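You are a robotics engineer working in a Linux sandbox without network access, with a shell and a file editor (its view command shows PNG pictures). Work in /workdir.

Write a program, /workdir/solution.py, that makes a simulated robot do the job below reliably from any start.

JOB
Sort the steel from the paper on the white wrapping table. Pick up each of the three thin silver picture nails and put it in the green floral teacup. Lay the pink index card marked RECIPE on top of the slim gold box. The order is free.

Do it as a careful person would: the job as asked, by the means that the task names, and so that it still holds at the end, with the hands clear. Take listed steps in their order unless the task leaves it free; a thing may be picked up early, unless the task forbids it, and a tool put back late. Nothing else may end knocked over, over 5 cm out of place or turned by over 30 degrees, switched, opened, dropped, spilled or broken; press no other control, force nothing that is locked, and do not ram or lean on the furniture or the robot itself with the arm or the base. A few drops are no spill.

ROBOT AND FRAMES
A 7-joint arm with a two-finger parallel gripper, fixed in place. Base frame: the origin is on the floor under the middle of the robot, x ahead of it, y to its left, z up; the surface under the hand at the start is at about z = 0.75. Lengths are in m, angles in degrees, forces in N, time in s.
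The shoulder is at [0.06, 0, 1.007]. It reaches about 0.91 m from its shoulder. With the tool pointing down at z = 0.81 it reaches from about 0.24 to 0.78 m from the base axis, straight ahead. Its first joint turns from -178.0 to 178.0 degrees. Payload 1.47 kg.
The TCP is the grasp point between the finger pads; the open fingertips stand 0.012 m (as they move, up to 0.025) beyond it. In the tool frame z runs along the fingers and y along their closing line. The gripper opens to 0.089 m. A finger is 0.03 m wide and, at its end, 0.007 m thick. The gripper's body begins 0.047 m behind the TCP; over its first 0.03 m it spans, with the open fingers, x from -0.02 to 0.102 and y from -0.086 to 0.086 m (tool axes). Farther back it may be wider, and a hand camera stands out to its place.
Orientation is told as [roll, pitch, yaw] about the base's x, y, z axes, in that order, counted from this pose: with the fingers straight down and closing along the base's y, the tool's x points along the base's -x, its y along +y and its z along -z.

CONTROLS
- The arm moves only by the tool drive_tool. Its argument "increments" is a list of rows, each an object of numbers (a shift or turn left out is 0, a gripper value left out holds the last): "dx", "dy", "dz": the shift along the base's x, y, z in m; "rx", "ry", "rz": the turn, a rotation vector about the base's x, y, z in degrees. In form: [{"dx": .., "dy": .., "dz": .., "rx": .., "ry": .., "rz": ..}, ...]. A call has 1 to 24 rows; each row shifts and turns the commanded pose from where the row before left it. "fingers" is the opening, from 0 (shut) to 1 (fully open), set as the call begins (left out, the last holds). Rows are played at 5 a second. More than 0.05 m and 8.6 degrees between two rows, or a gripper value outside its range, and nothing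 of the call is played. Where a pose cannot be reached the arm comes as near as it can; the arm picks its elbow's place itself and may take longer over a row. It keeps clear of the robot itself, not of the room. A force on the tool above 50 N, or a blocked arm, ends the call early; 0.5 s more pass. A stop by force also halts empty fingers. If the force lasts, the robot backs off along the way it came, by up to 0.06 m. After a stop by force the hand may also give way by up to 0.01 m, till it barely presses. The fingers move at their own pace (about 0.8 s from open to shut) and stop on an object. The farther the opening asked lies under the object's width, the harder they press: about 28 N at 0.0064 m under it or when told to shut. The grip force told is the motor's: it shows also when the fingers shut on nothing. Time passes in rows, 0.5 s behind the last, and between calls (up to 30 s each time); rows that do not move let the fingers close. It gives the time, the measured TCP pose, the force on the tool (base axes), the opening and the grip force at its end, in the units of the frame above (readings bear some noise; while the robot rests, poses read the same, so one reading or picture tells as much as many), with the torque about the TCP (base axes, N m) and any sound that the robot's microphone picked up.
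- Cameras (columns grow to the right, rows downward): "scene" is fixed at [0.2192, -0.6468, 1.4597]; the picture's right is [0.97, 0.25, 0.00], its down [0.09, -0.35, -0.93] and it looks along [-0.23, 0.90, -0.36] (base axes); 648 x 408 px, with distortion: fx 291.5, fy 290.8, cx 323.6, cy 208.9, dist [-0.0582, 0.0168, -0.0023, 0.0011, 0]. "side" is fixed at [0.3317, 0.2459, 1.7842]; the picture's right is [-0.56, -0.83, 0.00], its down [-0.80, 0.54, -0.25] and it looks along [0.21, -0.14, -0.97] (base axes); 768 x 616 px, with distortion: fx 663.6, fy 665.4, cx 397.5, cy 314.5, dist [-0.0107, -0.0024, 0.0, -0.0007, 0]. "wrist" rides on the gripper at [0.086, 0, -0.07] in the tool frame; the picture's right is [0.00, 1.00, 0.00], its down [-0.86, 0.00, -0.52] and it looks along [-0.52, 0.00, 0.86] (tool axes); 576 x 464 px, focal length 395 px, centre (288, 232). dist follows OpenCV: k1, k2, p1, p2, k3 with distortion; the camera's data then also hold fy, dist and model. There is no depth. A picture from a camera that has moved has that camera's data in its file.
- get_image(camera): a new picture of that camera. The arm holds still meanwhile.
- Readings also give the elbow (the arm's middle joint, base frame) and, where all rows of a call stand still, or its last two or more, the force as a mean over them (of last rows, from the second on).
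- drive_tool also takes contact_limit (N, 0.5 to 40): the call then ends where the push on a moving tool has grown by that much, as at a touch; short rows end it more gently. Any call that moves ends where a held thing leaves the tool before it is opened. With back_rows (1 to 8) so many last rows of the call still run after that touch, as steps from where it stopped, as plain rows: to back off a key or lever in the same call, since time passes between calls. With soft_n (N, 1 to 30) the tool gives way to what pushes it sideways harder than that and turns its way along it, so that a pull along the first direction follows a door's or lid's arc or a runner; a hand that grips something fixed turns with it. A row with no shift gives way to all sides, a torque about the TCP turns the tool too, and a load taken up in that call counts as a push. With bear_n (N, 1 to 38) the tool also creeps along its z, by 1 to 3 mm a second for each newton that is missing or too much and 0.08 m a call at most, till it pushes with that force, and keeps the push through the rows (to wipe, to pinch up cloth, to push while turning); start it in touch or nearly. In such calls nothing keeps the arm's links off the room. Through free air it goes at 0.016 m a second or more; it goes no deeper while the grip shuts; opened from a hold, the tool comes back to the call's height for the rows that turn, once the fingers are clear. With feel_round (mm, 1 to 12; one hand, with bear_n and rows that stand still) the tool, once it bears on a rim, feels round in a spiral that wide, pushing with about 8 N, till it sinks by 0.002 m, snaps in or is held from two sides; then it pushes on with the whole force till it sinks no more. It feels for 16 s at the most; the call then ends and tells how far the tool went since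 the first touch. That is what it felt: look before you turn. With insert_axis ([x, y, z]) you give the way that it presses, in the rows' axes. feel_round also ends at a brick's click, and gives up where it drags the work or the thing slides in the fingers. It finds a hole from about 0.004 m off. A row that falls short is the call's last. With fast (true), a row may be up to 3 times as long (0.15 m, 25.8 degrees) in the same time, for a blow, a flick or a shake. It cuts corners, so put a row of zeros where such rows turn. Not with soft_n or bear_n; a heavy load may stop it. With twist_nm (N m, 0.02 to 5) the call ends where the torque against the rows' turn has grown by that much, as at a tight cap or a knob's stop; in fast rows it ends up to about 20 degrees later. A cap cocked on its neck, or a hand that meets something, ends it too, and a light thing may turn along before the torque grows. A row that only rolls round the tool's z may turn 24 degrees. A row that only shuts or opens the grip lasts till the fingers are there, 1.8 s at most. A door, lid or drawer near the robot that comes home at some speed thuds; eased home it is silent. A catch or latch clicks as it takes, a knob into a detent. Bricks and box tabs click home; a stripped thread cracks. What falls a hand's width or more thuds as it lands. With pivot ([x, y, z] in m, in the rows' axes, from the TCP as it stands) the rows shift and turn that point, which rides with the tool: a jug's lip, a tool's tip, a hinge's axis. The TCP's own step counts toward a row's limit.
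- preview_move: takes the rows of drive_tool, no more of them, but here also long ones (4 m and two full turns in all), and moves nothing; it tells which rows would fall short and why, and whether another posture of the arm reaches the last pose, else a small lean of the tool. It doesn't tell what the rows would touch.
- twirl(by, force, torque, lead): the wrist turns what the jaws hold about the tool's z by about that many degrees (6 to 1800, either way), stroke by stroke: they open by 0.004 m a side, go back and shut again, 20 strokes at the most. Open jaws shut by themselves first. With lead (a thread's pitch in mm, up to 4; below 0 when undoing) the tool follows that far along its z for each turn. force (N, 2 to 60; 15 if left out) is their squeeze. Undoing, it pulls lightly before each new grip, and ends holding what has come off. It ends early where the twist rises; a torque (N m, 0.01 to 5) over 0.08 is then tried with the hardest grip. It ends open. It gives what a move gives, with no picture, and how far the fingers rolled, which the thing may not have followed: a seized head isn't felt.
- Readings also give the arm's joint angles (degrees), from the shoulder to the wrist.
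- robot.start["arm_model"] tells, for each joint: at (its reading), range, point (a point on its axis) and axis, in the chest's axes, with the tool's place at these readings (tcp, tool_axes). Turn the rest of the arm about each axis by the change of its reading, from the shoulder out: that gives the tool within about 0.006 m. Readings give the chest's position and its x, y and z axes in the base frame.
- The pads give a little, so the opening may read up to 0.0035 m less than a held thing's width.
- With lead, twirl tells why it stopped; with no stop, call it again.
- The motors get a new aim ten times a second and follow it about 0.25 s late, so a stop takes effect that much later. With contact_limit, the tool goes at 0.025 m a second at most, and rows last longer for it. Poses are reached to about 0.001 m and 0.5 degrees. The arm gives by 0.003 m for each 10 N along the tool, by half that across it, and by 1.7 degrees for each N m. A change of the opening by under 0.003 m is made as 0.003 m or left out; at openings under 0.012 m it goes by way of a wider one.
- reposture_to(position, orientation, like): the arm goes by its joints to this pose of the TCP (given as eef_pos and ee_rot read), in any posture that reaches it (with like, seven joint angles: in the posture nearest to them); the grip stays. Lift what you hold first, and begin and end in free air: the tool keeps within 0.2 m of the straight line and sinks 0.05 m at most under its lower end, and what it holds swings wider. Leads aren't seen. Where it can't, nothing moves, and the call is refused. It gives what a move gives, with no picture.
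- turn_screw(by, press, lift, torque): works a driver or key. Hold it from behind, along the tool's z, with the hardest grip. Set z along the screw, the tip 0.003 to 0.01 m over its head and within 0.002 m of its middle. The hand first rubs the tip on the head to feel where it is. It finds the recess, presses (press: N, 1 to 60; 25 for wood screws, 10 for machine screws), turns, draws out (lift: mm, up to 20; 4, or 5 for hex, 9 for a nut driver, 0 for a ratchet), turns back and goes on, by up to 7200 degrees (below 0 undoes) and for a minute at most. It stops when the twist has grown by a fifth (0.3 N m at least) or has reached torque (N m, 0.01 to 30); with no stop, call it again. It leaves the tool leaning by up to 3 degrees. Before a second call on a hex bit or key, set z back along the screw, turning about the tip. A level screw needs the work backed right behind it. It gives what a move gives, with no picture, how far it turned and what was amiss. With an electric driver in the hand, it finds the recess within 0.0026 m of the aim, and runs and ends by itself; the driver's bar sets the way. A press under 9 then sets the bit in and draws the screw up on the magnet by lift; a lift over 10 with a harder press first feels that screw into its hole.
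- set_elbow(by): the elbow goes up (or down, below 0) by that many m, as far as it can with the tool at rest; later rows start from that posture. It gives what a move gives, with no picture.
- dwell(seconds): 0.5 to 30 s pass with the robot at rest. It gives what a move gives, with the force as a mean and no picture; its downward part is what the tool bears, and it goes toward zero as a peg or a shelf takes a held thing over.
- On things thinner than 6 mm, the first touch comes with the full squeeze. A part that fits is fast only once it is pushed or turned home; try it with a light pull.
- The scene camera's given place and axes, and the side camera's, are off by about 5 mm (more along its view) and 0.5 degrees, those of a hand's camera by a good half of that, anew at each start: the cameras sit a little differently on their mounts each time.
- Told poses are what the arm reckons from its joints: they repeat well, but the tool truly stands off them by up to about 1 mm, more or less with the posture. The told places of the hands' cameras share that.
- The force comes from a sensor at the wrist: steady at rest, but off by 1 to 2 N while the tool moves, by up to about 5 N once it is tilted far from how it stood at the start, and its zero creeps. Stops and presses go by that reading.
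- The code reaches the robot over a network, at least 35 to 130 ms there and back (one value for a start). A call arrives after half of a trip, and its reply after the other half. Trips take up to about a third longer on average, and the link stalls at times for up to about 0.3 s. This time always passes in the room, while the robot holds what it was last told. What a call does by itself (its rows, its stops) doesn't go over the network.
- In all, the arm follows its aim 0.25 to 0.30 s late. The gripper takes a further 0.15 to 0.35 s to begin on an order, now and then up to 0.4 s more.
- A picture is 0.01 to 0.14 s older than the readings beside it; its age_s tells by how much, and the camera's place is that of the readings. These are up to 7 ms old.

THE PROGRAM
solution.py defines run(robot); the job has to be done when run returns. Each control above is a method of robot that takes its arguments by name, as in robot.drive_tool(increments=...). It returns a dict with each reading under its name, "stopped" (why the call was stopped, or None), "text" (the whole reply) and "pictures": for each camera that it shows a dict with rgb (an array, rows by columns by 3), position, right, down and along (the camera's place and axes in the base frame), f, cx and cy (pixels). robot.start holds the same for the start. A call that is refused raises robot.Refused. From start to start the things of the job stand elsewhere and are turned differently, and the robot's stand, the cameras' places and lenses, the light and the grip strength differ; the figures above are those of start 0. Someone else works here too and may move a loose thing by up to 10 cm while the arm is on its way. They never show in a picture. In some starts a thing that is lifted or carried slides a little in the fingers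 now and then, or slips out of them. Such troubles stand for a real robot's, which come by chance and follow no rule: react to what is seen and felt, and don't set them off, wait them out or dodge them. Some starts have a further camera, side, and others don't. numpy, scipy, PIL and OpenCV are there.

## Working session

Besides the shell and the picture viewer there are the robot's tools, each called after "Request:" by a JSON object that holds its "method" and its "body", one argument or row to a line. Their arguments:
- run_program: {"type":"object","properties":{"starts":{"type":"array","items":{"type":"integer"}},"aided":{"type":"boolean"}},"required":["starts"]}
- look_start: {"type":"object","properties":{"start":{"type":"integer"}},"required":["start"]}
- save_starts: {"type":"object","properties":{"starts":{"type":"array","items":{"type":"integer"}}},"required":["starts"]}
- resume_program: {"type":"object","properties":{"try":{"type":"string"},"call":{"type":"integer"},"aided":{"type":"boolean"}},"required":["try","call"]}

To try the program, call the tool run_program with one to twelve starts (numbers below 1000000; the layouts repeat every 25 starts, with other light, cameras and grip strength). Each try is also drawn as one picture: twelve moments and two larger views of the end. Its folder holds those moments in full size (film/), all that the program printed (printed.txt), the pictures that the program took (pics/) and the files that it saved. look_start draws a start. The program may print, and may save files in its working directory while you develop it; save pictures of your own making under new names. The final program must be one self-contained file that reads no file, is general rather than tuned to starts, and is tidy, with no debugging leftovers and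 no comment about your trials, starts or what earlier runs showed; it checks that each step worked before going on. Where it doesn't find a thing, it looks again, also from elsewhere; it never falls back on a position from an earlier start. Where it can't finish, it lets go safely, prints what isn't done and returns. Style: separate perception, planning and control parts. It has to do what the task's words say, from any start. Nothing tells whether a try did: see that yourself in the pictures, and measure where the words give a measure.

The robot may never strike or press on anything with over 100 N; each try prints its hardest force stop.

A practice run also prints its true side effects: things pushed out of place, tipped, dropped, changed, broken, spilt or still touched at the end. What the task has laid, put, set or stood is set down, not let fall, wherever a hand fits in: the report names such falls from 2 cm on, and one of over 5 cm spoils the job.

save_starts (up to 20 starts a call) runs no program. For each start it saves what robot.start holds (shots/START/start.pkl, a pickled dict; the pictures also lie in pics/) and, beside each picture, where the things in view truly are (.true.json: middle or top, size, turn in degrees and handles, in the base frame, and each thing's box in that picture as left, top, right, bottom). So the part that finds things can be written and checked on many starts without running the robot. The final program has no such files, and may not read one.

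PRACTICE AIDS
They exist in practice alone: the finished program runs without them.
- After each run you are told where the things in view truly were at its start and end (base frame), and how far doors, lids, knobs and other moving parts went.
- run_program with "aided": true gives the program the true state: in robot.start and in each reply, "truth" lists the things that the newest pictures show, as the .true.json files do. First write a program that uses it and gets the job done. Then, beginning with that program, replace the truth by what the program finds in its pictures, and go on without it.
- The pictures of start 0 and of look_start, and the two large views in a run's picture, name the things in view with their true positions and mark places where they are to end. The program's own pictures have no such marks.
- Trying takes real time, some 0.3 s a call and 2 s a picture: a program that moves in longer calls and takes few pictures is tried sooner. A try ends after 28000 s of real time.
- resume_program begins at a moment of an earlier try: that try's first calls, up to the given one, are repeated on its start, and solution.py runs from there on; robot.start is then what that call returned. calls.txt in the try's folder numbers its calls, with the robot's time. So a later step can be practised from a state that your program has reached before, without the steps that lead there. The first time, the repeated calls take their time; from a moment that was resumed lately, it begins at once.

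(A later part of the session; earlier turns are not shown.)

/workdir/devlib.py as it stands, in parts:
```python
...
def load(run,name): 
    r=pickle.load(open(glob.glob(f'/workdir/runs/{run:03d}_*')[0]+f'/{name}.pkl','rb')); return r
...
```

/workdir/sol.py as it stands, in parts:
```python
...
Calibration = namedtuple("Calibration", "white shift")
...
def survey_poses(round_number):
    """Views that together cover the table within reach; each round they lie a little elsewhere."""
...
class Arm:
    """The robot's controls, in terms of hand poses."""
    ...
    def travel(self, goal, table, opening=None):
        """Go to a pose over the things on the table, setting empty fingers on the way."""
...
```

```bash
cd /workdir && cut -c1-260 runs/012_start109/log.txt | grep -v "^       T" | grep -v "pic$" | sed -n 10,230p | cut -c1-200
```

```text
16    t22 7  [0.4025, 0.4709, 1.0253] [0.0, 31.0, -126.0] F [0.2, -0.1, 0.3] w 0.0889 q [45, 0, 9, 119, -1, 30, 1]  
< survey {'cup': ([0.338, 0.265], 70.0, 0.078, 0.059), 'box': ([0.797, 0.042], -53.2, 0.125, 0.884), 'card': ([0.482, 0.421], -86.9, 0.127, 0.954), 'edge': ([0.235, 0.444], -0.0, 0.36, 263.0), 'nails'
> look_for_nail [([0.365, 0.059], 59.5, 0.043, 0.088)]
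18    t31 13  [0.3365, 0.0538, 0.9274] [-0.0, 17.0, -169.0] F [-0.3, -0.4, 0.1] w 0.0889 q [20, -54, -10, 170, -12, 47, 8]  
< look_for_nail ([0.365, 0.06], 56.6, 0.042, 0.081)
> pick_nail [([0.365, 0.06], 56.6, 0.042, 0.081)]
21    t34 9 {'fingers': 0.28} [0.3656, 0.0592, 0.8062] [-0.0, -0.0, -123.0] F [-0.6, -0.4, -0.1] w 0.0254 q [38, -14, -30, 160, -12, 32, -37]  
22    t36 8 {'contact_limit': 3.0} [0.3651, 0.06, 0.7752] [-0.0, 0.0, -123.0] F [-0.4, -0.4, 0.2] w 0.0254 q [40, -6, -31, 161, -8, 24, -40] stopped in row 8: the force on the tool changed by as much 
23    t38 1 {'fingers': 0.0} [0.3651, 0.06, 0.7752] [0.0, 0.0, -123.0] F [-0.4, -0.3, 0.0] w 0.0039 q [40, -6, -31, 161, -8, 24, -40]  
24    t39 4  [0.3648, 0.0598, 0.8053] [0.0, 0.0, -123.0] F [-0.3, 0.1, 0.5] w 0.0039 q [38, -13, -29, 160, -12, 32, -37]  
< pick_nail ([0.365, 0.06, 0.775, 56.611, 0.0, 0.0], 0.28, [0.0, 0.0, 0.023])
> lower_into_cup [([0.365, 0.06], 56.6, 0.042, 0.081)]
> look_for ['cup']
25    t42 9  [0.2934, 0.2222, 0.9175] [0.0, 29.0, -136.0] F [-0.5, -0.3, 0.5] w 0.0039 q [44, -48, 0, 175, -1, 24, 1]  
< look_for (([0.34, 0.264], 70.0, 0.078, 0.061), ([0.482, 0.421], -86.9, 0.127, 0.954))
28    t44 5  [0.3411, 0.2639, 0.8543] [-0.0, -0.0, -137.0] F [-0.1, -0.5, 0.2] w 0.0039 q [44, -6, -1, 144, 0, 42, 0]  
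30    t47 12 {'contact_limit': 2.5} [0.3403, 0.2645, 0.7944] [-0.0, -0.0, -137.0] F [-0.2, -0.2, 0.3] w 0.0039 q [44, 3, -1, 146, 0, 31, 0]  
32    t48 1 {'fingers': 0.17} [0.3402, 0.2644, 0.7941] [-0.0, -0.0, -137.0] F [0.1, -0.2, 0.1] w 0.0148 q [44, 3, -1, 146, 0, 31, 0]  
33    t50 5  [0.3396, 0.2642, 0.8545] [-0.0, -0.0, -137.0] F [-0.1, -0.6, 0.4] w 0.0148 q [44, -6, 0, 144, 0, 42, 0]  
> look_for ['cup']
34    t52 4 {'fingers': 1.0} [0.296, 0.2224, 0.9173] [0.0, 29.0, -136.0] F [-0.5, -0.2, 0.3] w 0.0889 q [44, -47, -2, 175, -3, 24, 2]  
< look_for (([0.34, 0.264], 70.0, 0.078, 0.061), ([0.482, 0.421], -86.9, 0.127, 0.954))
> look_for_nail [([0.467, 0.216], 55.5, 0.05, 0.1)]
36    t55 3  [0.417, 0.1904, 0.9154] [0.0, 31.0, -152.0] F [0.0, -0.4, 0.5] w 0.0889 q [31, -24, -4, 163, -6, 10, 4]  
< look_for_nail ([0.467, 0.216], 53.7, 0.048, 0.087)
> pick_nail [([0.467, 0.216], 53.7, 0.048, 0.087)]
39    t57 8 {'fingers': 0.28} [0.4668, 0.2158, 0.8058] [0.0, -0.0, -127.0] F [-0.7, 0.2, 0.1] w 0.0254 q [42, 14, -14, 130, 5, 37, -29]  
40    t60 8 {'contact_limit': 3.0} [0.4662, 0.2159, 0.7754] [0.0, -0.0, -127.0] F [0.0, -0.5, 1.0] w 0.0254 q [41, 18, -13, 131, 7, 32, -30] stopped in row 8: the force on the tool changed by as much 
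41    t61 1 {'fingers': 0.0} [0.4662, 0.2159, 0.7754] [0.0, -0.0, -127.0] F [0.1, -0.4, 0.0] w 0.0039 q [41, 18, -13, 131, 7, 32, -30]  
42    t62 4  [0.4662, 0.2159, 0.8056] [0.0, 0.0, -126.0] F [0.2, -0.7, 0.2] w 0.0039 q [41, 13, -13, 130, 5, 37, -30]  
< pick_nail ([0.467, 0.216, 0.775, 53.664, 0.0, 0.0], 0.28, [0.0, 0.0, 0.023])
> lower_into_cup [([0.467, 0.216], 53.7, 0.048, 0.087)]
> look_for ['cup']
43    t66 9  [0.2973, 0.2221, 0.9168] [-0.0, 29.0, -137.0] F [-0.4, -0.5, -0.4] w 0.0039 q [42, -47, 1, 175, 2, 23, -2]  
< look_for (([0.34, 0.264], 70.0, 0.078, 0.057), ([0.482, 0.421], -86.9, 0.127, 0.954))
46    t68 5  [0.3405, 0.2643, 0.854] [0.0, -0.0, -137.0] F [-0.3, -0.5, 0.2] w 0.0039 q [41, -6, 3, 144, 0, 42, 0]  
48    t71 12 {'contact_limit': 2.5} [0.3404, 0.2647, 0.7939] [0.0, 0.0, -137.0] F [0.0, -0.4, -0.1] w 0.0039 q [40, 3, 3, 146, 0, 30, 0]  
50    t72 1 {'fingers': 0.17} [0.3404, 0.2646, 0.7941] [0.0, 0.0, -137.0] F [0.0, -0.4, 0.2] w 0.0148 q [40, 3, 3, 146, 0, 30, 0]  
51    t74 5  [0.3397, 0.2643, 0.8537] [0.0, 0.0, -137.0] F [-0.3, -0.4, 0.2] w 0.0148 q [40, -6, 3, 144, 0, 42, 0]  
> look_for ['cup']
52    t75 4 {'fingers': 1.0} [0.2966, 0.2229, 0.9171] [-0.0, 29.0, -137.0] F [-0.1, -0.4, 0.3] w 0.0889 q [43, -47, 0, 175, 1, 23, -1]  
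< look_for (([0.34, 0.263], 70.0, 0.078, 0.06), ([0.482, 0.421], -86.9, 0.127, 0.954))
> look_for_nail [([0.806, 0.174], -60.9, 0.078, 0.088)]
54    t80 13  [0.7503, 0.1616, 0.9164] [0.0, 31.0, -167.0] F [0.0, -0.5, 0.2] w 0.0889 q [19, 31, -7, 96, 7, 23, -5]  
< look_for_nail ([0.806, 0.173], -60.8, 0.076, 0.099)
> pick_nail [([0.806, 0.173], -60.8, 0.076, 0.099)]
57    t83 10 {'fingers': 0.28} [0.7927, 0.1944, 0.8051] [-0.0, 30.0, 134.0] F [-0.2, -0.3, 0.4] w 0.025 q [37, 69, -34, 50, 4, 55, 70]  
58    t85 7 {'contact_limit': 3.0} [0.7927, 0.1949, 0.7794] [0.0, 30.0, 134.0] F [-0.6, -0.2, 0.8] w 0.025 q [36, 72, -34, 49, 4, 53, 71] stopped in row 7: the force on the tool changed by as much as 
< pick_nail RAISED Setback('the fingers did not land on the bare table')
> recover []
59    t87 4  [0.793, 0.1932, 0.8552] [0.0, 30.0, 134.0] F [-0.4, -0.7, -0.1] w 0.025 q [37, 65, -34, 49, 3, 59, 68]  
> look_for_nail [([0.806, 0.174], -60.9, 0.078, 0.088)]
60    t90 8 {'fingers': 1.0} [0.7513, 0.1607, 0.9159] [0.0, 31.0, -167.0] F [-0.6, -0.2, 0.1] w 0.0889 q [18, 31, -5, 95, 5, 23, -4]  
< look_for_nail ([0.806, 0.173], -60.7, 0.078, 0.095)
> pick_nail [([0.806, 0.173], -60.7, 0.078, 0.095)]
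63    t93 10 {'fingers': 0.28} [0.7923, 0.1934, 0.8065] [-0.0, 30.0, 134.0] F [-0.2, -0.4, 0.4] w 0.0254 q [37, 68, -33, 52, 2, 53, 71]  
64    t95 8 {'contact_limit': 3.0} [0.7931, 0.1951, 0.7794] [0.0, 30.0, 134.0] F [-0.7, -0.1, 0.8] w 0.0254 q [36, 72, -32, 49, 3, 53, 71] stopped in row 8: the force on the tool changed by as much as
< pick_nail RAISED Setback('the fingers did not land on the bare table')
> recover []
65    t96 4  [0.7923, 0.1937, 0.8558] [0.0, 30.0, 134.0] F [-0.3, -0.2, 0.2] w 0.0254 q [36, 65, -33, 48, 2, 59, 69]  
> survey []
66    t100 16 {'fingers': 1.0} [0.239, 0.2564, 1.006] [0.0, 31.0, -125.0] F [-0.4, -0.5, 0.0] w 0.0889 q [87, -67, -27, 164, -40, 54, 30]  
68    t103 5  [0.3576, 0.097, 1.0057] [-0.0, 31.0, -162.0] F [-0.2, -0.3, 0.0] w 0.0889 q [60, -72, -33, 163, -50, 61, 38]  
70    t105 5  [0.3563, -0.097, 1.0051] [-0.0, 31.0, 162.0] F [-0.1, 0.1, -0.1] w 0.0889 q [34, -80, -38, 162, -58, 71, 44]  
72    t106 5  [0.2387, -0.2552, 1.0062] [-0.0, 31.0, 125.0] F [-0.1, 0.0, 0.2] w 0.0889 q [9, -88, -40, 160, -65, 83, 50]  
74    t109 8  [0.5254, -0.3504, 1.0057] [1.0, 31.0, 143.0] F [-0.8, -0.4, 0.2] w 0.0889 q [66, -59, -78, 115, -80, 65, 46]  
76    t112 7  [0.6339, -0.1019, 1.0063] [-0.0, 31.0, 170.0] F [-0.1, -0.3, -0.2] w 0.0889 q [92, -57, -79, 115, -77, 62, 46]  
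78    t114 7  [0.6169, 0.1693, 1.0048] [0.0, 31.0, -163.0] F [-0.6, -0.5, 0.1] w 0.0889 q [119, -55, -80, 115, -75, 60, 45]  
80    t116 7  [0.4788, 0.4046, 1.0055] [0.0, 31.0, -136.0] F [-0.4, -0.2, 0.5] w 0.0889 q [145, -53, -81, 115, -74, 58, 45]  
< survey {'cup': ([0.34, 0.264], 70.0, 0.078, 0.06), 'box': ([0.796, 0.043], -53.5, 0.125, 0.841), 'card': ([0.482, 0.421], -86.5, 0.127, 0.951), 'edge': ([0.233, 0.414], -0.0, 0.25, 141.0), 'nails': 
> look_for_nail [([0.806, 0.174], -60.8, 0.078, 0.091)]
82    t124 10  [0.7508, 0.1617, 0.9161] [-0.0, 31.0, -167.0] F [-0.1, -0.3, 0.5] w 0.0889 q [142, -63, -103, 90, -82, 53, 40]  
< look_for_nail ([0.807, 0.172], -61.2, 0.077, 0.093)
> pick_nail [([0.807, 0.172], -61.2, 0.077, 0.093)]
84    preview would fall short: row 8 (row 8: joint 1 at its end (1 is at the shoulder); short by 0.005 m and 4.0 degrees; another posture of the arm reaches the last pose)
85    preview would fall short: row 8 (row 8: joint 1 at its end (1 is at the shoulder); short by 0.005 m and 3.0 degrees; another posture of the arm reaches the last pose)
87    t127 9 {'fingers': 0.28} [0.7971, 0.1892, 0.8056] [0.0, 20.0, 149.0] F [-0.5, -0.1, 0.0] w 0.0246 q [175, -88, -90, 45, -107, 85, 72]  
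88    t129 7 {'contact_limit': 3.0} [0.7969, 0.189, 0.7788] [0.0, 20.0, 149.0] F [-0.3, -0.3, 0.7] w 0.0246 q [174, -90, -92, 46, -108, 83, 73] stopped in row 7: the force on the tool changed by as mu
89    t131 1 {'fingers': 0.0} [0.7971, 0.1892, 0.7803] [-0.0, 20.0, 149.0] F [-0.5, -0.1, 2.9] w 0.0039 q [174, -90, -92, 46, -108, 83, 73]  
90    t132 4  [0.7965, 0.1888, 0.809] [0.0, 20.0, 149.0] F [-0.3, -0.1, 0.1] w 0.0039 q [174, -87, -91, 46, -106, 85, 72]  
< pick_nail ([0.797, 0.189, 0.776, -31.157, 20.0, 0.0], 0.28, [0.011, 0.0, 0.03])
> lower_into_cup [([0.807, 0.172], -61.2, 0.077, 0.093)]
> look_for ['cup']
91    t138 22  [0.2962, 0.222, 0.9168] [0.0, 28.0, -136.0] F [-0.3, -0.5, 0.3] w 0.0039 q [109, -97, -60, 167, -85, 86, 52]  
< look_for (([0.341, 0.264], 70.0, 0.078, 0.058), ([0.482, 0.421], -86.5, 0.127, 0.951))
94    t141 9  [0.339, 0.2627, 0.8823] [0.0, -25.0, -137.0] F [-0.2, -0.5, 0.3] w 0.0039 q [154, -73, -82, 113, -53, 108, 48]  
96    t145 12 {'contact_limit': 2.5} [0.3386, 0.2617, 0.8237] [0.0, -25.0, -137.0] F [-0.7, -0.1, 0.0] w 0.0039 q [153, -76, -88, 116, -59, 103, 47] stopped in row 12: the force on the tool changed by
98    t146 1 {'fingers': 0.17} [0.3387, 0.2617, 0.8238] [0.0, -25.0, -137.0] F [-0.4, -0.3, 0.1] w 0.0148 q [153, -76, -88, 116, -59, 103, 47]  
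99    t148 5  [0.3388, 0.2614, 0.8837] [0.0, -25.0, -137.0] F [-0.4, -0.4, 0.2] w 0.0148 q [153, -72, -82, 113, -52, 107, 47]  
> look_for ['cup']
100    t150 8 {'fingers': 1.0} [0.2964, 0.2227, 0.9177] [0.0, 29.0, -137.0] F [-0.1, -0.7, 0.5] w 0.0889 q [108, -94, -60, 167, -84, 83, 53]  
< look_for (([0.34, 0.264], 70.0, 0.078, 0.06), ([0.482, 0.421], -86.5, 0.127, 0.951))
> survey []
102    t152 5  [0.1396, 0.3015, 0.9858] [0.0, 31.0, -105.0] F [-0.7, -1.0, -0.4] w 0.0889 q [136, -88, -42, 163, -67, 79, 50]  
104    t154 5  [0.3077, 0.192, 0.9862] [-0.0, 31.0, -142.0] F [-0.1, 0.0, 0.2] w 0.0889 q [109, -96, -44, 162, -72, 91, 53]  
106    t156 5  [0.3719, 0.01, 0.9846] [-0.0, 31.0, -178.0] F [-0.2, -0.2, 0.2] w 0.0889 q [76, -101, -44, 162, -74, 96, 54]  
108    t157 5  [0.3154, -0.178, 0.9855] [0.0, 31.0, 145.0] F [-0.2, -0.5, -0.3] w 0.0889 q [38, -99, -43, 163, -74, 94, 54]  
110    t160 8  [0.6178, -0.1712, 0.9858] [-0.0, 31.0, 163.0] F [-0.3, -0.5, 0.1] w 0.0889 q [91, -77, -72, 116, -93, 79, 48]  
112    t162 7  [0.6333, 0.1015, 0.9862] [0.0, 31.0, -170.0] F [-0.1, -0.6, 0.1] w 0.0889 q [117, -74, -74, 116, -91, 76, 48]  
114    t164 7  [0.5248, 0.351, 0.9855] [0.0, 31.0, -143.0] F [-0.2, -0.2, 0.1] w 0.0889 q [143, -71, -75, 116, -89, 73, 48]  
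116    t166 7  [0.315, 0.5232, 0.9849] [0.0, 31.0, -116.0] F [-0.4, -1.0, -0.2] w 0.0889 q [169, -68, -76, 117, -88, 70, 48]  
< survey {'cup': ([0.34, 0.263], 70.0, 0.078, 0.056), 'box': ([0.797, 0.045], -53.1, 0.125, 0.715), 'card': ([0.482, 0.421], -86.9, 0.127, 0.963), 'edge': ([0.235, 0.45], -0.0, 0.36, 315.0), 'nails': 
> look_for_nail [([0.237, 0.476], 89.9, 0.044, 0.05)]
118    t173 4  [0.2176, 0.4219, 0.9162] [-0.0, 32.0, -111.0] F [-0.4, -0.7, -0.2] w 0.0889 q [151, -74, -73, 147, -93, 66, 57]  
120    t174 2  [0.2163, 0.4192, 0.9764] [-0.0, 31.0, -110.0] F [0.0, -0.4, -0.1] w 0.0889 q [152, -73, -63, 143, -83, 71, 53]  
122    t176 3  [0.2185, 0.4248, 0.8847] [0.0, 31.0, -110.0] F [0.0, -0.6, 0.3] w 0.0889 q [153, -74, -79, 147, -98, 64, 58]  
< look_for_nail RAISED Setback('a nail is no longer where it was')
> recover []
> look_for_nail [([0.237, 0.476], 89.9, 0.044, 0.05)]
124    t177 1  [0.2177, 0.4227, 0.9162] [-0.0, 31.0, -111.0] F [0.1, 0.0, -0.2] w 0.0889 q [151, -73, -73, 146, -92, 65, 57]  
126    t178 2  [0.2162, 0.4185, 0.9757] [-0.0, 31.0, -110.0] F [0.3, 0.0, -0.3] w 0.0889 q [151, -72, -63, 143, -83, 71, 53]  
128    t180 3  [0.2174, 0.4249, 0.8853] [0.0, 31.0, -110.0] F [-0.5, -0.9, 0.3] w 0.0889 q [153, -73, -79, 147, -98, 64, 59]  
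< look_for_nail RAISED Setback('a nail is no longer where it was')
> recover []
> look_for_nail [([0.236, 0.302], -86.5, 0.056, 0.03)]
130    t182 4  [0.2121, 0.261, 0.9219] [-0.0, 23.0, -120.0] F [-0.4, -0.4, 0.1] w 0.0889 q [120, -86, -53, 166, -71, 79, 50]  
132    t183 2  [0.213, 0.2612, 0.9826] [-0.0, 23.0, -120.0] F [-0.4, -0.5, 0.1] w 0.0889 q [124, -84, -43, 158, -60, 84, 49]  
134    t185 3  [0.1938, 0.2161, 0.9055] [0.0, 10.0, -122.0] F [-0.2, -0.4, 0.2] w 0.0889 q [119, -85, -51, 165, -59, 88, 49]  
< look_for_nail RAISED Setback('a nail is no longer where it was')
> recover []
> look_for_nail [([0.236, 0.302], -86.5, 0.056, 0.03)]
136    t186 2  [0.2118, 0.2608, 0.9217] [0.0, 23.0, -120.0] F [-0.2, -0.5, 0.2] w 0.0889 q [120, -86, -53, 166, -71, 79, 50]  
138    t187 2  [0.2046, 0.2401, 0.9932] [-0.0, 12.0, -121.0] F [-0.1, -0.4, -0.4] w 0.0889 q [127, -79, -41, 151, -50, 92, 48]  
< look_for_nail ([0.203, 0.223], -62.8, 0.038, 0.084)
> pick_nail [([0.203, 0.223], -62.8, 0.038, 0.084)]
141    t190 10 {'fingers': 0.28} [0.2025, 0.2225, 0.8054] [0.0, -0.0, -63.0] F [-0.1, -0.2, 0.4] w 0.0246 q [130, -90, -79, 162, -79, 94, -6]  
142    t193 7 {'contact_limit': 3.0} [0.203, 0.2239, 0.7692] [0.0, -0.0, -63.0] F [-0.3, -0.1, 0.4] w 0.0246 q [129, -89, -88, 162, -88, 90, -6]  
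< pick_nail RAISED Setback('the fingers did not land on the bare table')
> recover []
143    t194 5  [0.2031, 0.2237, 0.8565] [0.0, -0.0, -63.0] F [-0.2, -0.3, 0.1] w 0.0246 q [132, -90, -67, 159, -69, 98, -5]  
> survey []
144    t197 9 {'fingers': 1.0} [0.1918, 0.283, 1.0257] [-0.0, 31.0, -115.0] F [-0.6, -0.5, 0.5] w 0.0889 q [128, -85, -37, 157, -61, 82, 49]  
146    t198 5  [0.3365, 0.146, 1.0255] [-0.0, 31.0, -152.0] F [0.0, -0.4, 0.1] w 0.0889 q [103, -94, -37, 156, -67, 95, 53]  
148    t200 5  [0.3692, -0.0437, 1.0256] [0.0, 31.0, 172.0] F [-0.3, -0.4, 0.3] w 0.0889 q [80, -102, -35, 155, -72, 108, 59]  
150    t202 5  [0.2801, -0.2203, 1.0255] [0.0, 31.0, 135.0] F [0.0, -0.3, 0.2] w 0.0889 q [42, -102, -35, 156, -72, 107, 58]  
152    t204 8  [0.5793, -0.2644, 1.0254] [0.0, 31.0, 153.0] F [-0.2, -0.3, -0.2] w 0.0889 q [86, -83, -64, 112, -96, 90, 46]  
154    t207 7  [0.6422, -0.0, 1.0258] [0.0, 31.0, 180.0] F [-0.5, -0.3, -0.1] w 0.0889 q [111, -79, -66, 113, -93, 87, 47]  
156    t209 7  [0.579, 0.2645, 1.0258] [0.0, 31.0, -153.0] F [-0.4, -0.5, 0.0] w 0.0889 q [136, -76, -68, 113, -90, 82, 46]  
158    t211 7  [0.4024, 0.4709, 1.0253] [-0.0, 31.0, -126.0] F [-0.4, -0.7, 0.1] w 0.0889 q [162, -72, -70, 113, -87, 78, 46]  
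< survey {'cup': ([0.339, 0.264], 70.0, 0.078, 0.058), 'box': ([0.797, 0.042], -53.1, 0.125, 0.878), 'card': ([0.482, 0.421], -86.9, 0.127, 0.956), 'edge': ([0.235, 0.444], -0.0, 0.36, 257.0), 'nails'
> dock_card []
> look_for ['card']
160    t218 4  [0.4419, 0.3816, 0.9159] [-0.0, 31.0, -135.0] F [-0.2, -0.2, 0.0] w 0.0889 q [144, -80, -78, 129, -99, 72, 53]  
< look_for (([0.339, 0.264], 70.0, 0.078, 0.058), ([0.482, 0.419], -87.1, 0.127, 0.972))
> push [[92.866, 0.064, 7.0, 0.216]]
162    preview would fall short: row 10, 11, 12, 13, 14, 15 (row 10: joint 1 at its end (1 is at the shoulder); short by 0.023 m and 8.0 degrees; another posture of the arm re
163    preview would fall short: row 15, 16, 17, 18, 19, 20 (row 15: joint 1 at its end (1 is at the shoulder); short by 0.024 m and 8.0 degrees; another posture of the arm re
< push RAISED Setback('no pose for it is in reach')
< dock_card RAISED Setback('no pose for it is in reach')
> recover []
> dock_card []
> look_for ['card']
164    t219 1  [0.4424, 0.3792, 0.9162] [-0.0, 31.0, -135.0] F [-0.3, -0.4, 0.2] w 0.0889 q [144, -80, -78, 130, -99, 72, 53]  
< look_for (([0.339, 0.264], 70.0, 0.078, 0.058), ([0.482, 0.42], -87.1, 0.127, 0.972))
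> push [[92.857, 0.064, 7.0, 0.216]]
166    preview would fall short: row 10, 11, 12, 13, 14, 15 (row 10: joint 1 at its end (1 is at the shoulder); short by 0.023 m and 8.0 degrees; another posture of the arm re
167    preview would fall short: row 15, 16, 17, 18, 19, 20 (row 15: joint 1 at its end (1 is at the shoulder); short by 0.025 m and 9.0 degrees; another posture of the arm re
< push RAISED Setback('no pose for it is in reach')
< dock_card RAISED Setback('no pose for it is in reach')
> recover []
> dock_card []
> look_for ['card']
168    t221 1  [0.4422, 0.3803, 0.9159] [1.0, 31.0, -135.0] F [0.2, -0.7, 0.5] w 0.0889 q [144, -79, -78, 129, -99, 73, 54]  
< look_for (([0.339, 0.264], 70.0, 0.078, 0.058), ([0.482, 0.42], -87.2, 0.127, 0.972))
> push [[92.834, 0.064, 7.0, 0.216]]
170    preview would fall short: row 10, 11, 12, 13, 14, 15 (row 10: joint 1 at its end (1 is at the shoulder); short by 0.025 m and 9.0 degrees; another posture of the arm re
171    preview would fall short: row 15, 16, 17, 18, 19, 20 (row 15: joint 1 at its end (1 is at the shoulder); short by 0.023 m and 8.0 degrees; another posture of the arm re
< push RAISED Setback('no pose for it is in reach')
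< dock_card RAISED Setback('no pose for it is in reach')
> recover []
> dock_card []
> look_for ['card']
172    t222 1  [0.4423, 0.3806, 0.915] [-0.0, 31.0, -136.0] F [-0.6, -0.4, 0.1] w 0.0889 q [144, -80, -79, 130, -99, 72, 53]  
< look_for (([0.339, 0.264], 70.0, 0.078, 0.058), ([0.482, 0.42], -87.2, 0.127, 0.972))
> push [[92.841, 0.064, 7.0, 0.216]]
174    preview would fall short: row 10, 11, 12, 13, 14, 15 (row 10: joint 1 at its end (1 is at the shoulder); short by 0.023 m and 8.0 degrees; another posture of the arm re
175    preview would fall short: row 15, 16, 17, 18, 19, 20 (row 15: joint 1 at its end (1 is at the shoulder); short by 0.023 m and 8.0 degrees; another posture of the arm re
< push RAISED Setback('no pose for it is in reach')
< dock_card RAISED Setback('no pose for it is in reach')
> recover []
> dock_card []
> look_for ['card']
176    t224 1  [0.4424, 0.3791, 0.9162] [0.0, 31.0, -135.0] F [-0.2, -0.8, -0.2] w 0.0889 q [144, -79, -78, 130, -99, 72, 53]  
< look_for (([0.339, 0.264], 70.0, 0.078, 0.058), ([0.482, 0.42], -87.2, 0.127, 0.972))
> push [[92.845, 0.064, 7.0, 0.216]]
178    preview would fall short: row 10, 11, 12, 13, 14, 15 (row 10: joint 1 at its end (1 is at the shoulder); short by 0.025 m and 9.0 degrees; another posture of the arm re
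179    preview would fall short: row 15, 16, 17, 18, 19, 20 (row 15: joint 1 at its end (1 is at the shoulder); short by 0.024 m and 9.0 degrees; another posture of the arm re
< push RAISED Setback('no pose for it is in reach')
< dock_card RAISED Setback('no pose for it is in reach')
> recover []
> recover []
```

```bash
cd /workdir; cat devlib.py; ls runs; cat runs/012_start100/printed.txt; ls runs/012_start100 | head -30
```

```text
import numpy as np, cv2, pickle, json, glob
def project(p,P):
    d=P-np.array(p['position'])
    z=d@np.array(p['along']); x=d@np.array(p['right'])/z; y=d@np.array(p['down'])/z
    if 'dist' in p:
        k1,k2,p1,p2,k3=p['dist']; r=x*x+y*y
        g=1+k1*r+k2*r*r+k3*r**3
        x,y=x*g+2*p1*x*y+p2*(r+2*x*x), y*g+p1*(r+2*y*y)+2*p2*x*y
    u=p['cx']+p['f']*x; v=p['cy']+p.get('fy',p['f'])*y
    return np.stack([np.where(z>0,u,-1e3),np.where(z>0,v,-1e3)],-1)
def ortho(p,x0,x1,y0,y1,res,z=.75):
    xs=np.arange(x1,x0,-res); ys=np.arange(y1,y0,-res)
    P=np.stack(np.broadcast_arrays(xs[:,None],ys[None,:],z),-1)
    m=project(p,P).astype(np.float32)
    return cv2.remap(p['rgb'],m[...,0],m[...,1],cv2.INTER_CUBIC)
def start(s): return pickle.load(open(f'/workdir/shots/{s}/start.pkl','rb'))
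def truth(s):
    th={}
    for f in glob.glob(f'/workdir/shots/{s}/pics/*.true.json'):
        for t in json.load(open(f))['things']:
            if 'centre' in t: th[(t['name'],tuple(t['centre']))]=t
    return list(th.values())
def save(name,rgb): cv2.imwrite(name,np.ascontiguousarray(rgb[...,::-1]))
def load(run,name): 
    r=pickle.load(open(glob.glob(f'/workdir/runs/{run:03d}_*')[0]+f'/{name}.pkl','rb')); return r
def pic(run,name): 
    return list(load(run,name)['pictures'].values())[0]
def sheet(ims,cols,name,labels=None):
    H=max(i.shape[0] for i in ims); W=max(i.shape[1] for i in ims)
    out=np.zeros((H*((len(ims)+cols-1)//cols),W*cols,3),np.uint8)
    for k,i in enumerate(ims):
        r,c=divmod(k,cols); out[r*H:r*H+i.shape[0],c*W:c*W+i.shape[1]]=i if i.ndim==3 else i[...,None]
        if labels: cv2.putText(out,str(labels[k]),(c*W+4,r*H+16),0,.55,(255,255,0),2)
    save(name,out)
DATA=sorted(glob.glob('/workdir/runs/011_*'))
def shot(d,n):
    r=pickle.load(open(f'{d}/{n}_wrist.pkl','rb')); return r
def photos(d,names):
    import sol
    sv=[shot(d,'sv%d'%k) for k in range(8)]
    w=sol.calibrate([r['pictures']['wrist'] for r in sv])
    out=[]
    for n in names:
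        try: r=shot(d,n)
        except FileNotFoundError: continue
        p=sol.Photo(r['pictures']['wrist'],r['gripper_width'],w); p.truth=r['truth']; p.name=d[-2:]+n; p.rgb=r['pictures']['wrist']['rgb']; p.white=w; out.append(p)
    return out
SV=['sv%d'%k for k in range(8)]
def rect(xy,yaw,L=.127,W=.076):
    import sol
    return xy+(np.array([[1,1],[-1,1],[-1,-1],[1,-1]])*[L/2,W/2])@np.array([sol.unit(yaw),sol.unit(yaw+90)])
def mapimg(m):
    import sol
    im=np.zeros(sol.ROOM.shape+(3,),np.uint8); im[m.inset(sol.ROOM.points())>0]=120; im[m.to_flat<0]=(220,220,100); im[m.to_tall<0]=(230,100,100); im[m.to_cup<0]=(80,220,80); return im
def ix(xy):
    import sol
    return tuple(int(round(v)) for v in ((np.array(xy[:2])-sol.ROOM.low)/sol.ROOM.cell)[::-1])
003_start10
004_start10
005_start10
006_start10
007_start10
008_start10
009_start6
010_start6
011_start25
011_start26
011_start32
011_start34
011_start39
011_start43
011_start44
011_start45
011_start46
011_start48
012_start100
012_start109
Setback: it slipped out of the fingers
Setback: there is no way to push the card to the edge
Setback: there is no way to push the card to the edge
Setback: there is no way to push the card to the edge
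Setback: there is no way to push the card to the edge
Not done: the card does not lie on the gold box.
cal.pkl
calls.txt
film
film.png
log.txt
pics
printed.txt
shots.pkl
solution.py
```

View /workdir/runs/012_start100/film.png

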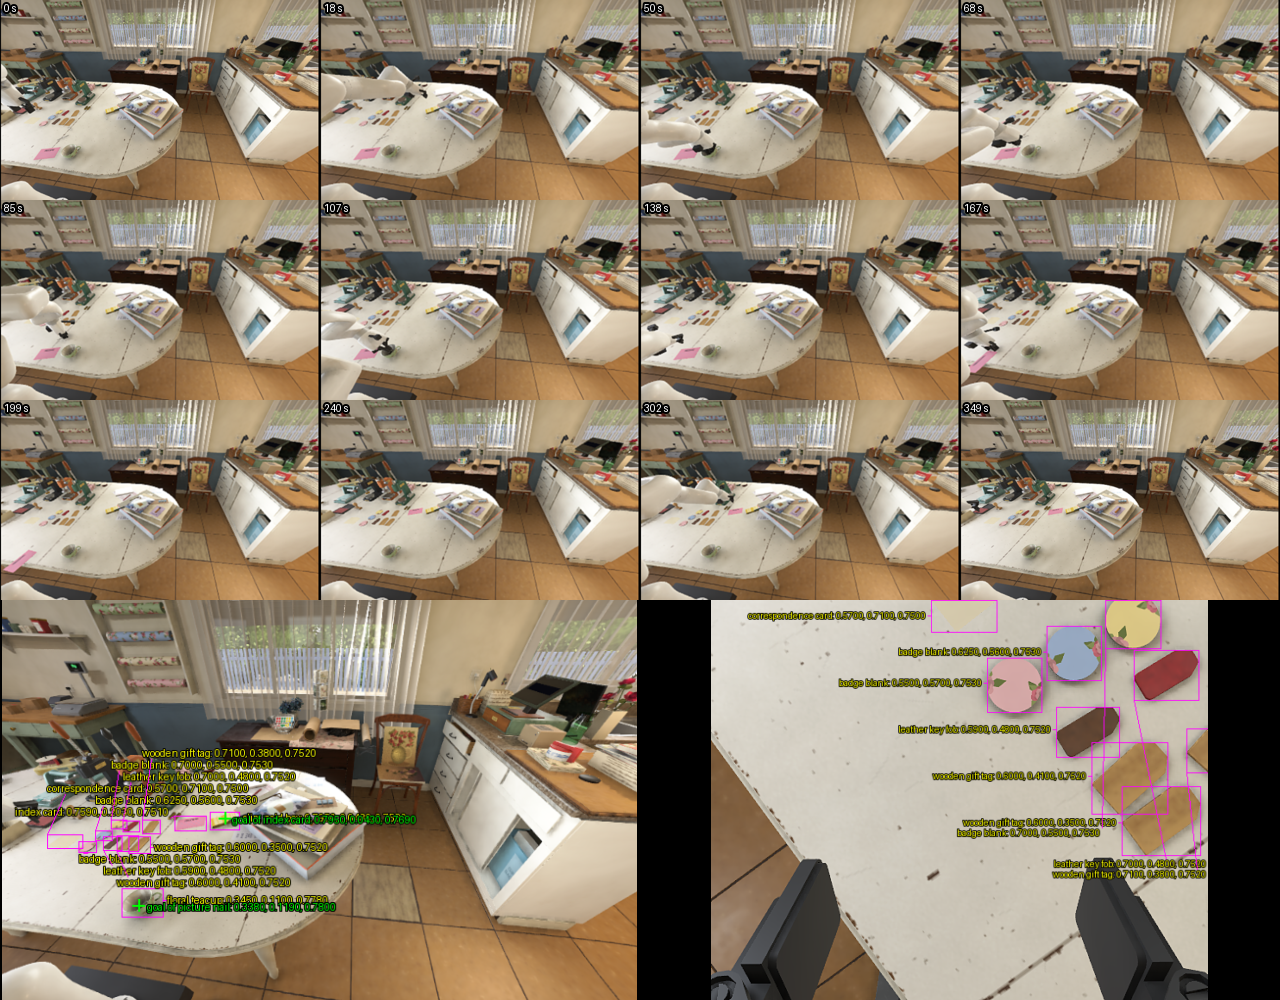

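```bash
cd /workdir
./build.sh; cat build.sh dev.sh
cat > exp_7.py <<'E'


def run(robot):
    arm = Arm(robot)
    def show(tag, r): print(tag, r["time"], r["eef_pos"], r["ee_rot"], np.round(r["joint angles"]).tolist(), r["elbow"], r["stopped"], r["text"][:200])
    show("start", robot.start)
    for k in range(2):
        r = robot.set_elbow(by=0.4); show("elbow", r); arm.reading = r
    for pose in survey_poses(0):
        arm.travel(pose, None); show("sv", arm.reading)
        if abs(arm.reading["joint angles"][2]) > 20:
            r = robot.set_elbow(by=0.4); show("  elbow", r); arm.reading = r
E
cat sol.py exp_7.py > solution.py
```

```text
#!/bin/bash
cd /workdir; cat src/[a-z]_*.py > sol.py
#!/bin/bash
cd /workdir; ./build.sh; cat sol.py devtail.py > solution.py
```

Request:
{"method": "resume_program", "body": {
  "try": "012_start109",
  "call": 80
}}

```text
start 109: the program ran to its end; ended at 143 s after 14 calls; force stops 0; side effects: none; picture: runs/013_start109/film.png
truly, at the start (base frame, m): picture nail middle [0.465, 0.214, 0.752], turned -124.0 degrees; floral teacup middle [0.343, 0.274, 0.778], turned 72.0 degrees; picture nail middle [0.363, 0.059, 0.752], turned -121.0 degrees; picture nail middle [0.804, 0.174, 0.752], turned 119.0 degrees; index card middle [0.481, 0.42, 0.751], turned 93.0 degrees; slim gold box middle [0.795, 0.043, 0.758], turned -54.0 degrees; ballpoint pen middle [0.75, -0.085, 0.833], turned -52.0 degrees; wooden gift tag middle [0.6, 0.35, 0.752], turned -90.0 degrees; invoice middle [0.76, -0.125, 0.75], its own corners [[0.815, -0.017, 0.75], [0.677, -0.036, 0.75], [0.705, -0.234, 0.75], [0.843, -0.215, 0.75]], 100% lying open; pack of paper napkins middle [0.762, -0.251, 0.889],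 turned -115.0 degrees
truly, at the end (base frame, m): picture nail middle [0.339, 0.262, 0.765], turned -140.0 degrees; floral teacup middle [0.343, 0.274, 0.778], turned 72.0 degrees; picture nail middle [0.338, 0.262, 0.759], turned -143.0 degrees; picture nail middle [0.804, 0.174, 0.752], turned 119.0 degrees; index card middle [0.481, 0.42, 0.751], turned 93.0 degrees; slim gold box middle [0.795, 0.043, 0.758], turned -54.0 degrees; badge blank middle [0.55, 0.57, 0.753], turned 180.0 degrees; leather key fob middle [0.59, 0.48, 0.752], turned -95.0 degrees; wooden gift tag middle [0.6, 0.41, 0.752], turned -84.0 degrees; wooden gift tag middle [0.6, 0.35, 0.752], turned -90.0 degrees; badge blank middle [0.625, 0.56, 0.753], turned -150.0 degrees; correspondence card middle [0.57, 0.71, 0.75], its own corners [[0.531, 0.758, 0.75], [0.535, 0.659, 0.75], [0.609, 0.661, 0.75], [0.606, 0.761, 0.75]], 100% lying open; leather key fob middle [0.7, 0.48, 0.752], turned -95.0 degrees; badge blank middle [0.7, 0.55, 0.753], turned -120.0 degrees; wooden gift tag middle [0.71, 0.38, 0.752], turned -78.0 degrees
truly, parts that move: eyelet press ram slides from 0 (shut) to 42 (open) mm: -0 at the start, -0 to -0 on the way, -0 at the end; eyelet press lever turns from 0 (shut) to 62 (open) degrees: -0 at the start, -0 to -0 on the way, -0 at the end
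e: 128.5
eef_pos: [0.369, -0.0435, 1.0253]
ee_rot: [0.7, 30.9, 172.3]
force: [-0.3, -0.2, -0.2]
torque: [0.02, -0.04, 0.03]
gripper_width: 0.0889
grasp_force: 0.0
joint angles: [7.5, -62.4, -12.7, 
sv 130.9 [0.2814, -0.2204, 1.026] [-0.4, 31.0, 134.5] [-20.0, -65.0, -20.0, 162.0, -30.0, 53.0, 24.0] [-0.1741, 0.0689, 1.1779] None time: 130.9
eef_pos: [0.2814, -0.2204, 1.026]
ee_rot: [-0.4, 31.0, 134.5]
force: [-0.1, -0.5, 0.2]
torque: [0.09, 0.0, 0.05]
gripper_width: 0.0889
grasp_force: 0.1
joint angles: [-20.5, -64.6, -19.7, 
sv 134.0 [0.5776, -0.265, 1.0268] [-0.1, 31.1, 153.1] [8.0, 0.0, -35.0, 120.0, 0.0, 29.0, -1.0] [0.1069, -0.0242, 1.2999] None time: 134.0
eef_pos: [0.5776, -0.265, 1.0268]
ee_rot: [-0.1, 31.1, 153.1]
force: [0.0, -0.4, 0.1]
torque: [0.06, 0.01, 0.04]
gripper_width: 0.0889
grasp_force: 0.0
joint angles: [8.2, 0.0, -35.4, 119.
  elbow 134.9 [0.5777, -0.2649, 1.0269] [-0.1, 31.1, 153.1] [8.0, 0.0, -35.0, 119.0, 0.0, 29.0, -1.0] [0.1069, -0.0242, 1.2999] None time: 134.9
eef_pos: [0.5777, -0.2649, 1.0269]
ee_rot: [-0.1, 31.1, 153.1]
force: [0.4, -0.1, 0.0]
torque: [0.02, 0.05, 0.01]
gripper_width: 0.0889
grasp_force: 0.1
joint angles: [8.2, 0.1, -35.4, 119
sv 137.8 [0.6432, -0.0006, 1.0255] [0.5, 31.0, -179.9] [20.0, 0.0, -20.0, 119.0, -0.0, 30.0, 0.0] [0.115, 0.0011, 1.3] None time: 137.8
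eef_pos: [0.6432, -0.0006, 1.0255]
ee_rot: [0.5, 31.0, -179.9]
force: [-0.2, -0.6, 0.3]
torque: [0.08, 0.0, 0.06]
gripper_width: 0.0889
grasp_force: 0.0
joint angles: [20.1, 0.5, -20.1, 11
  elbow 138.8 [0.6432, -0.0005, 1.0254] [0.5, 31.0, -179.8] [20.0, 0.0, -20.0, 119.0, -0.0, 30.0, 0.0] [0.115, 0.0011, 1.3] None time: 138.8
eef_pos: [0.6432, -0.0005, 1.0254]
ee_rot: [0.5, 31.0, -179.8]
force: [0.1, -0.4, 0.0]
torque: [0.05, 0.02, 0.05]
gripper_width: 0.0889
grasp_force: 0.1
joint angles: [20.1, 0.5, -20.1, 11
sv 141.0 [0.5793, 0.2645, 1.0247] [-0.2, 31.0, -152.9] [32.0, 0.0, -5.0, 119.0, 1.0, 29.0, -1.0] [0.1089, 0.025, 1.3] None time: 141.0
eef_pos: [0.5793, 0.2645, 1.0247]
ee_rot: [-0.2, 31.0, -152.9]
force: [-0.1, -0.6, -0.1]
torque: [0.08, -0.02, 0.05]
gripper_width: 0.0889
grasp_force: 0.0
joint angles: [32.0, 0.4, -5.1, 
sv 143.3 [0.4013, 0.4708, 1.0253] [0.2, 30.9, -125.8] [44.0, 0.0, 10.0, 119.0, -0.0, 30.0, 0.0] [0.0919, 0.0429, 1.3001] None time: 143.3
eef_pos: [0.4013, 0.4708, 1.0253]
ee_rot: [0.2, 30.9, -125.8]
force: [-0.4, -0.4, 0.4]
torque: [0.03, -0.03, 0.0]
gripper_width: 0.0889
grasp_force: 0.1
joint angles: [44.4, 0.2, 9.7, 119.
```

```bash
cd /workdir && grep -E "^(start|elbow [0-9]|sv|  elbow)" runs/013_start109/printed.txt | cut -c1-170
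```

```text
start 116.2 [0.4788, 0.4045, 1.0054] [0.0, 31.1, -136.0] [145.0, -53.0, -81.0, 115.0, -74.0, 58.0, 45.0] [0.277, -0.0869, 1.1919] None time: 116.2
elbow 118.1 [0.4784, 0.405, 1.0055] [-0.2, 31.1, -136.0] [148.0, -7.0, -103.0, 121.0, -13.0, 27.0, 10.0] [0.126, 0.019, 1.2971] None time: 118.1
elbow 119.0 [0.4788, 0.4049, 1.0057] [-0.1, 31.1, -136.0] [148.0, -7.0, -103.0, 121.0, -14.0, 27.0, 10.0] [0.126, 0.019, 1.2971] None time: 119.0
sv 122.5 [0.1915, 0.2843, 1.0256] [0.1, 31.2, -114.7] [98.0, -67.0, -25.0, 161.0, -38.0, 57.0, 30.0] [0.1171, -0.246, 1.1641] None time: 122.5
  elbow 123.8 [0.1914, 0.2843, 1.0255] [0.1, 31.2, -114.7] [80.0, -62.0, -12.0, 163.0, -19.0, 49.0, 14.0] [0.0292, -0.2339, 1.1891] None time: 123.8
sv 125.4 [0.3365, 0.1456, 1.0257] [-0.6, 31.0, -152.3] [52.0, -64.0, -20.0, 162.0, -29.0, 52.0, 22.0] [-0.0759, -0.2021, 1.178] None time: 125.4
sv 127.2 [0.3689, -0.0429, 1.0262] [0.5, 31.0, 172.1] [26.0, -68.0, -26.0, 161.0, -40.0, 58.0, 31.0] [-0.1569, -0.132, 1.1619] None time: 127.2
  elbow 128.5 [0.369, -0.0435, 1.0253] [0.7, 30.9, 172.3] [8.0, -62.0, -13.0, 163.0, -20.0, 49.0, 16.0] [-0.172, -0.0421, 1.1878] None time: 128.5
sv 130.9 [0.2814, -0.2204, 1.026] [-0.4, 31.0, 134.5] [-20.0, -65.0, -20.0, 162.0, -30.0, 53.0, 24.0] [-0.1741, 0.0689, 1.1779] None time: 130.9
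sv 134.0 [0.5776, -0.265, 1.0268] [-0.1, 31.1, 153.1] [8.0, 0.0, -35.0, 120.0, 0.0, 29.0, -1.0] [0.1069, -0.0242, 1.2999] None time: 134.0
  elbow 134.9 [0.5777, -0.2649, 1.0269] [-0.1, 31.1, 153.1] [8.0, 0.0, -35.0, 119.0, 0.0, 29.0, -1.0] [0.1069, -0.0242, 1.2999] None time: 134.9
sv 137.8 [0.6432, -0.0006, 1.0255] [0.5, 31.0, -179.9] [20.0, 0.0, -20.0, 119.0, -0.0, 30.0, 0.0] [0.115, 0.0011, 1.3] None time: 137.8
  elbow 138.8 [0.6432, -0.0005, 1.0254] [0.5, 31.0, -179.8] [20.0, 0.0, -20.0, 119.0, -0.0, 30.0, 0.0] [0.115, 0.0011, 1.3] None time: 138.8
sv 141.0 [0.5793, 0.2645, 1.0247] [-0.2, 31.0, -152.9] [32.0, 0.0, -5.0, 119.0, 1.0, 29.0, -1.0] [0.1089, 0.025, 1.3] None time: 141.0
sv 143.3 [0.4013, 0.4708, 1.0253] [0.2, 30.9, -125.8] [44.0, 0.0, 10.0, 119.0, -0.0, 30.0, 0.0] [0.0919, 0.0429, 1.3001] None time: 143.3
```

```bash
cd /workdir && ls runs/012_start100/pics | head -70 | tr '\n' ' '; cat > rl.py <<'E'
"""load the pictures that a dev run took"""
import pickle, glob, numpy as np, cv2, sol, devlib
def shots(d):
    S=pickle.load(open(f'{d}/shots.pkl','rb'))
    try: cal=sol.Calibration(*pickle.load(open(f'{d}/cal.pkl','rb')))
    except FileNotFoundError: cal=sol.UNCALIBRATED
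    files=sorted(glob.glob(f'{d}/pics/*_wrist.png'))
    return S,cal,files
E
python -c "
import rl
S,cal,f=rl.shots('runs/012_start100'); print(len(S),len(f),f[:3],[s['n'] for s in S][:30]); print(S[12]['truth'][:3])"; ls runs/012_start100/pics | tail -3; cat runs/012_start100/pics/$(ls runs/012_start100/pics | grep json | sed -n 5p) | head -c 600
```

```text
000_scene.json 000_scene.png 000_side.json 000_side.png 000_wrist.json 000_wrist.png 004_wrist.json 004_wrist.png 006_wrist.json 006_wrist.png 008_wrist.json 008_wrist.png 011_wrist.json 011_wrist.png 013_wrist.json 013_wrist.png 016_wrist.json 016_wrist.png 018_wrist.json 018_wrist.png 020_wrist.json 020_wrist.png 023_wrist.json 023_wrist.png 032_wrist.json 032_wrist.png 035_wrist.json 035_wrist.png 037_wrist.json 037_wrist.png 042_wrist.json 042_wrist.png 045_wrist.json 045_wrist.png 054_wrist.json 054_wrist.png 057_wrist.json 057_wrist.png 060_wrist.json 060_wrist.png 064_wrist.json 064_wrist.png 067_wrist.json 067_wrist.png 076_wrist.json 076_wrist.png 079_wrist.json 079_wrist.png 082_wrist.json 082_wrist.png 085_wrist.json 085_wrist.png 088_wrist.json 088_wrist.png 093_wrist.json 093_wrist.png 095_wrist.json 095_wrist.png 097_wrist.json 097_wrist.png 099_wrist.json 099_wrist.png 102_wrist.json 102_wrist.png 104_wrist.json 104_wrist.png 106_wrist.json 106_wrist.png 109_wrist.json 109_wrist.png 86 87 ['runs/012_start100/pics/000_wrist.png', 'runs/012_start100/pics/004_wrist.png', 'runs/012_start100/pics/006_wrist.png'] [3, 5, 7, 9, 11, 13, 15, 17, 19, 26, 29, 31, 35, 37, 44, 47, 49, 53, 55, 62, 65, 67, 70, 72, 76, 78, 80, 82, 84, 86]
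[{'name': 'picture nail', 'centre': [0.532, 0.297, 0.752], 'size': [0.05, 0.004, 0.005], 'yaw': -114.0, 'tilt': 0, 'foot_top_z': [0.75, 0.755]}, {'name': 'floral teacup', 'centre': [0.345, 0.11, 0.778], 'size': [0.108, 0.08, 0.056], 'yaw': -52.0, 'tilt': 0, 'foot_top_z': [0.75, 0.806], 'handles': [[0.375, 0.071, 0.786]]}, {'name': 'picture nail', 'centre': [0.337, 0.12, 0.759], 'size': [0.042, 0.004, 0.005], 'yaw': 18.0, 'tilt': 72, 'foot_top_z': [0.755, 0.764]}]
263_wrist.png
265_wrist.json
265_wrist.png
{"position": [0.3678, 0.1635, 1.1294], "right": [0.4657, -0.8849, 0.0017], "down": [-0.8849, -0.4657, 0.0005], "along": [0.0004, -0.0017, -1.0], "f": 394.7, "cx": 288.0, "cy": 232.0, "age_s": 0.027}
```

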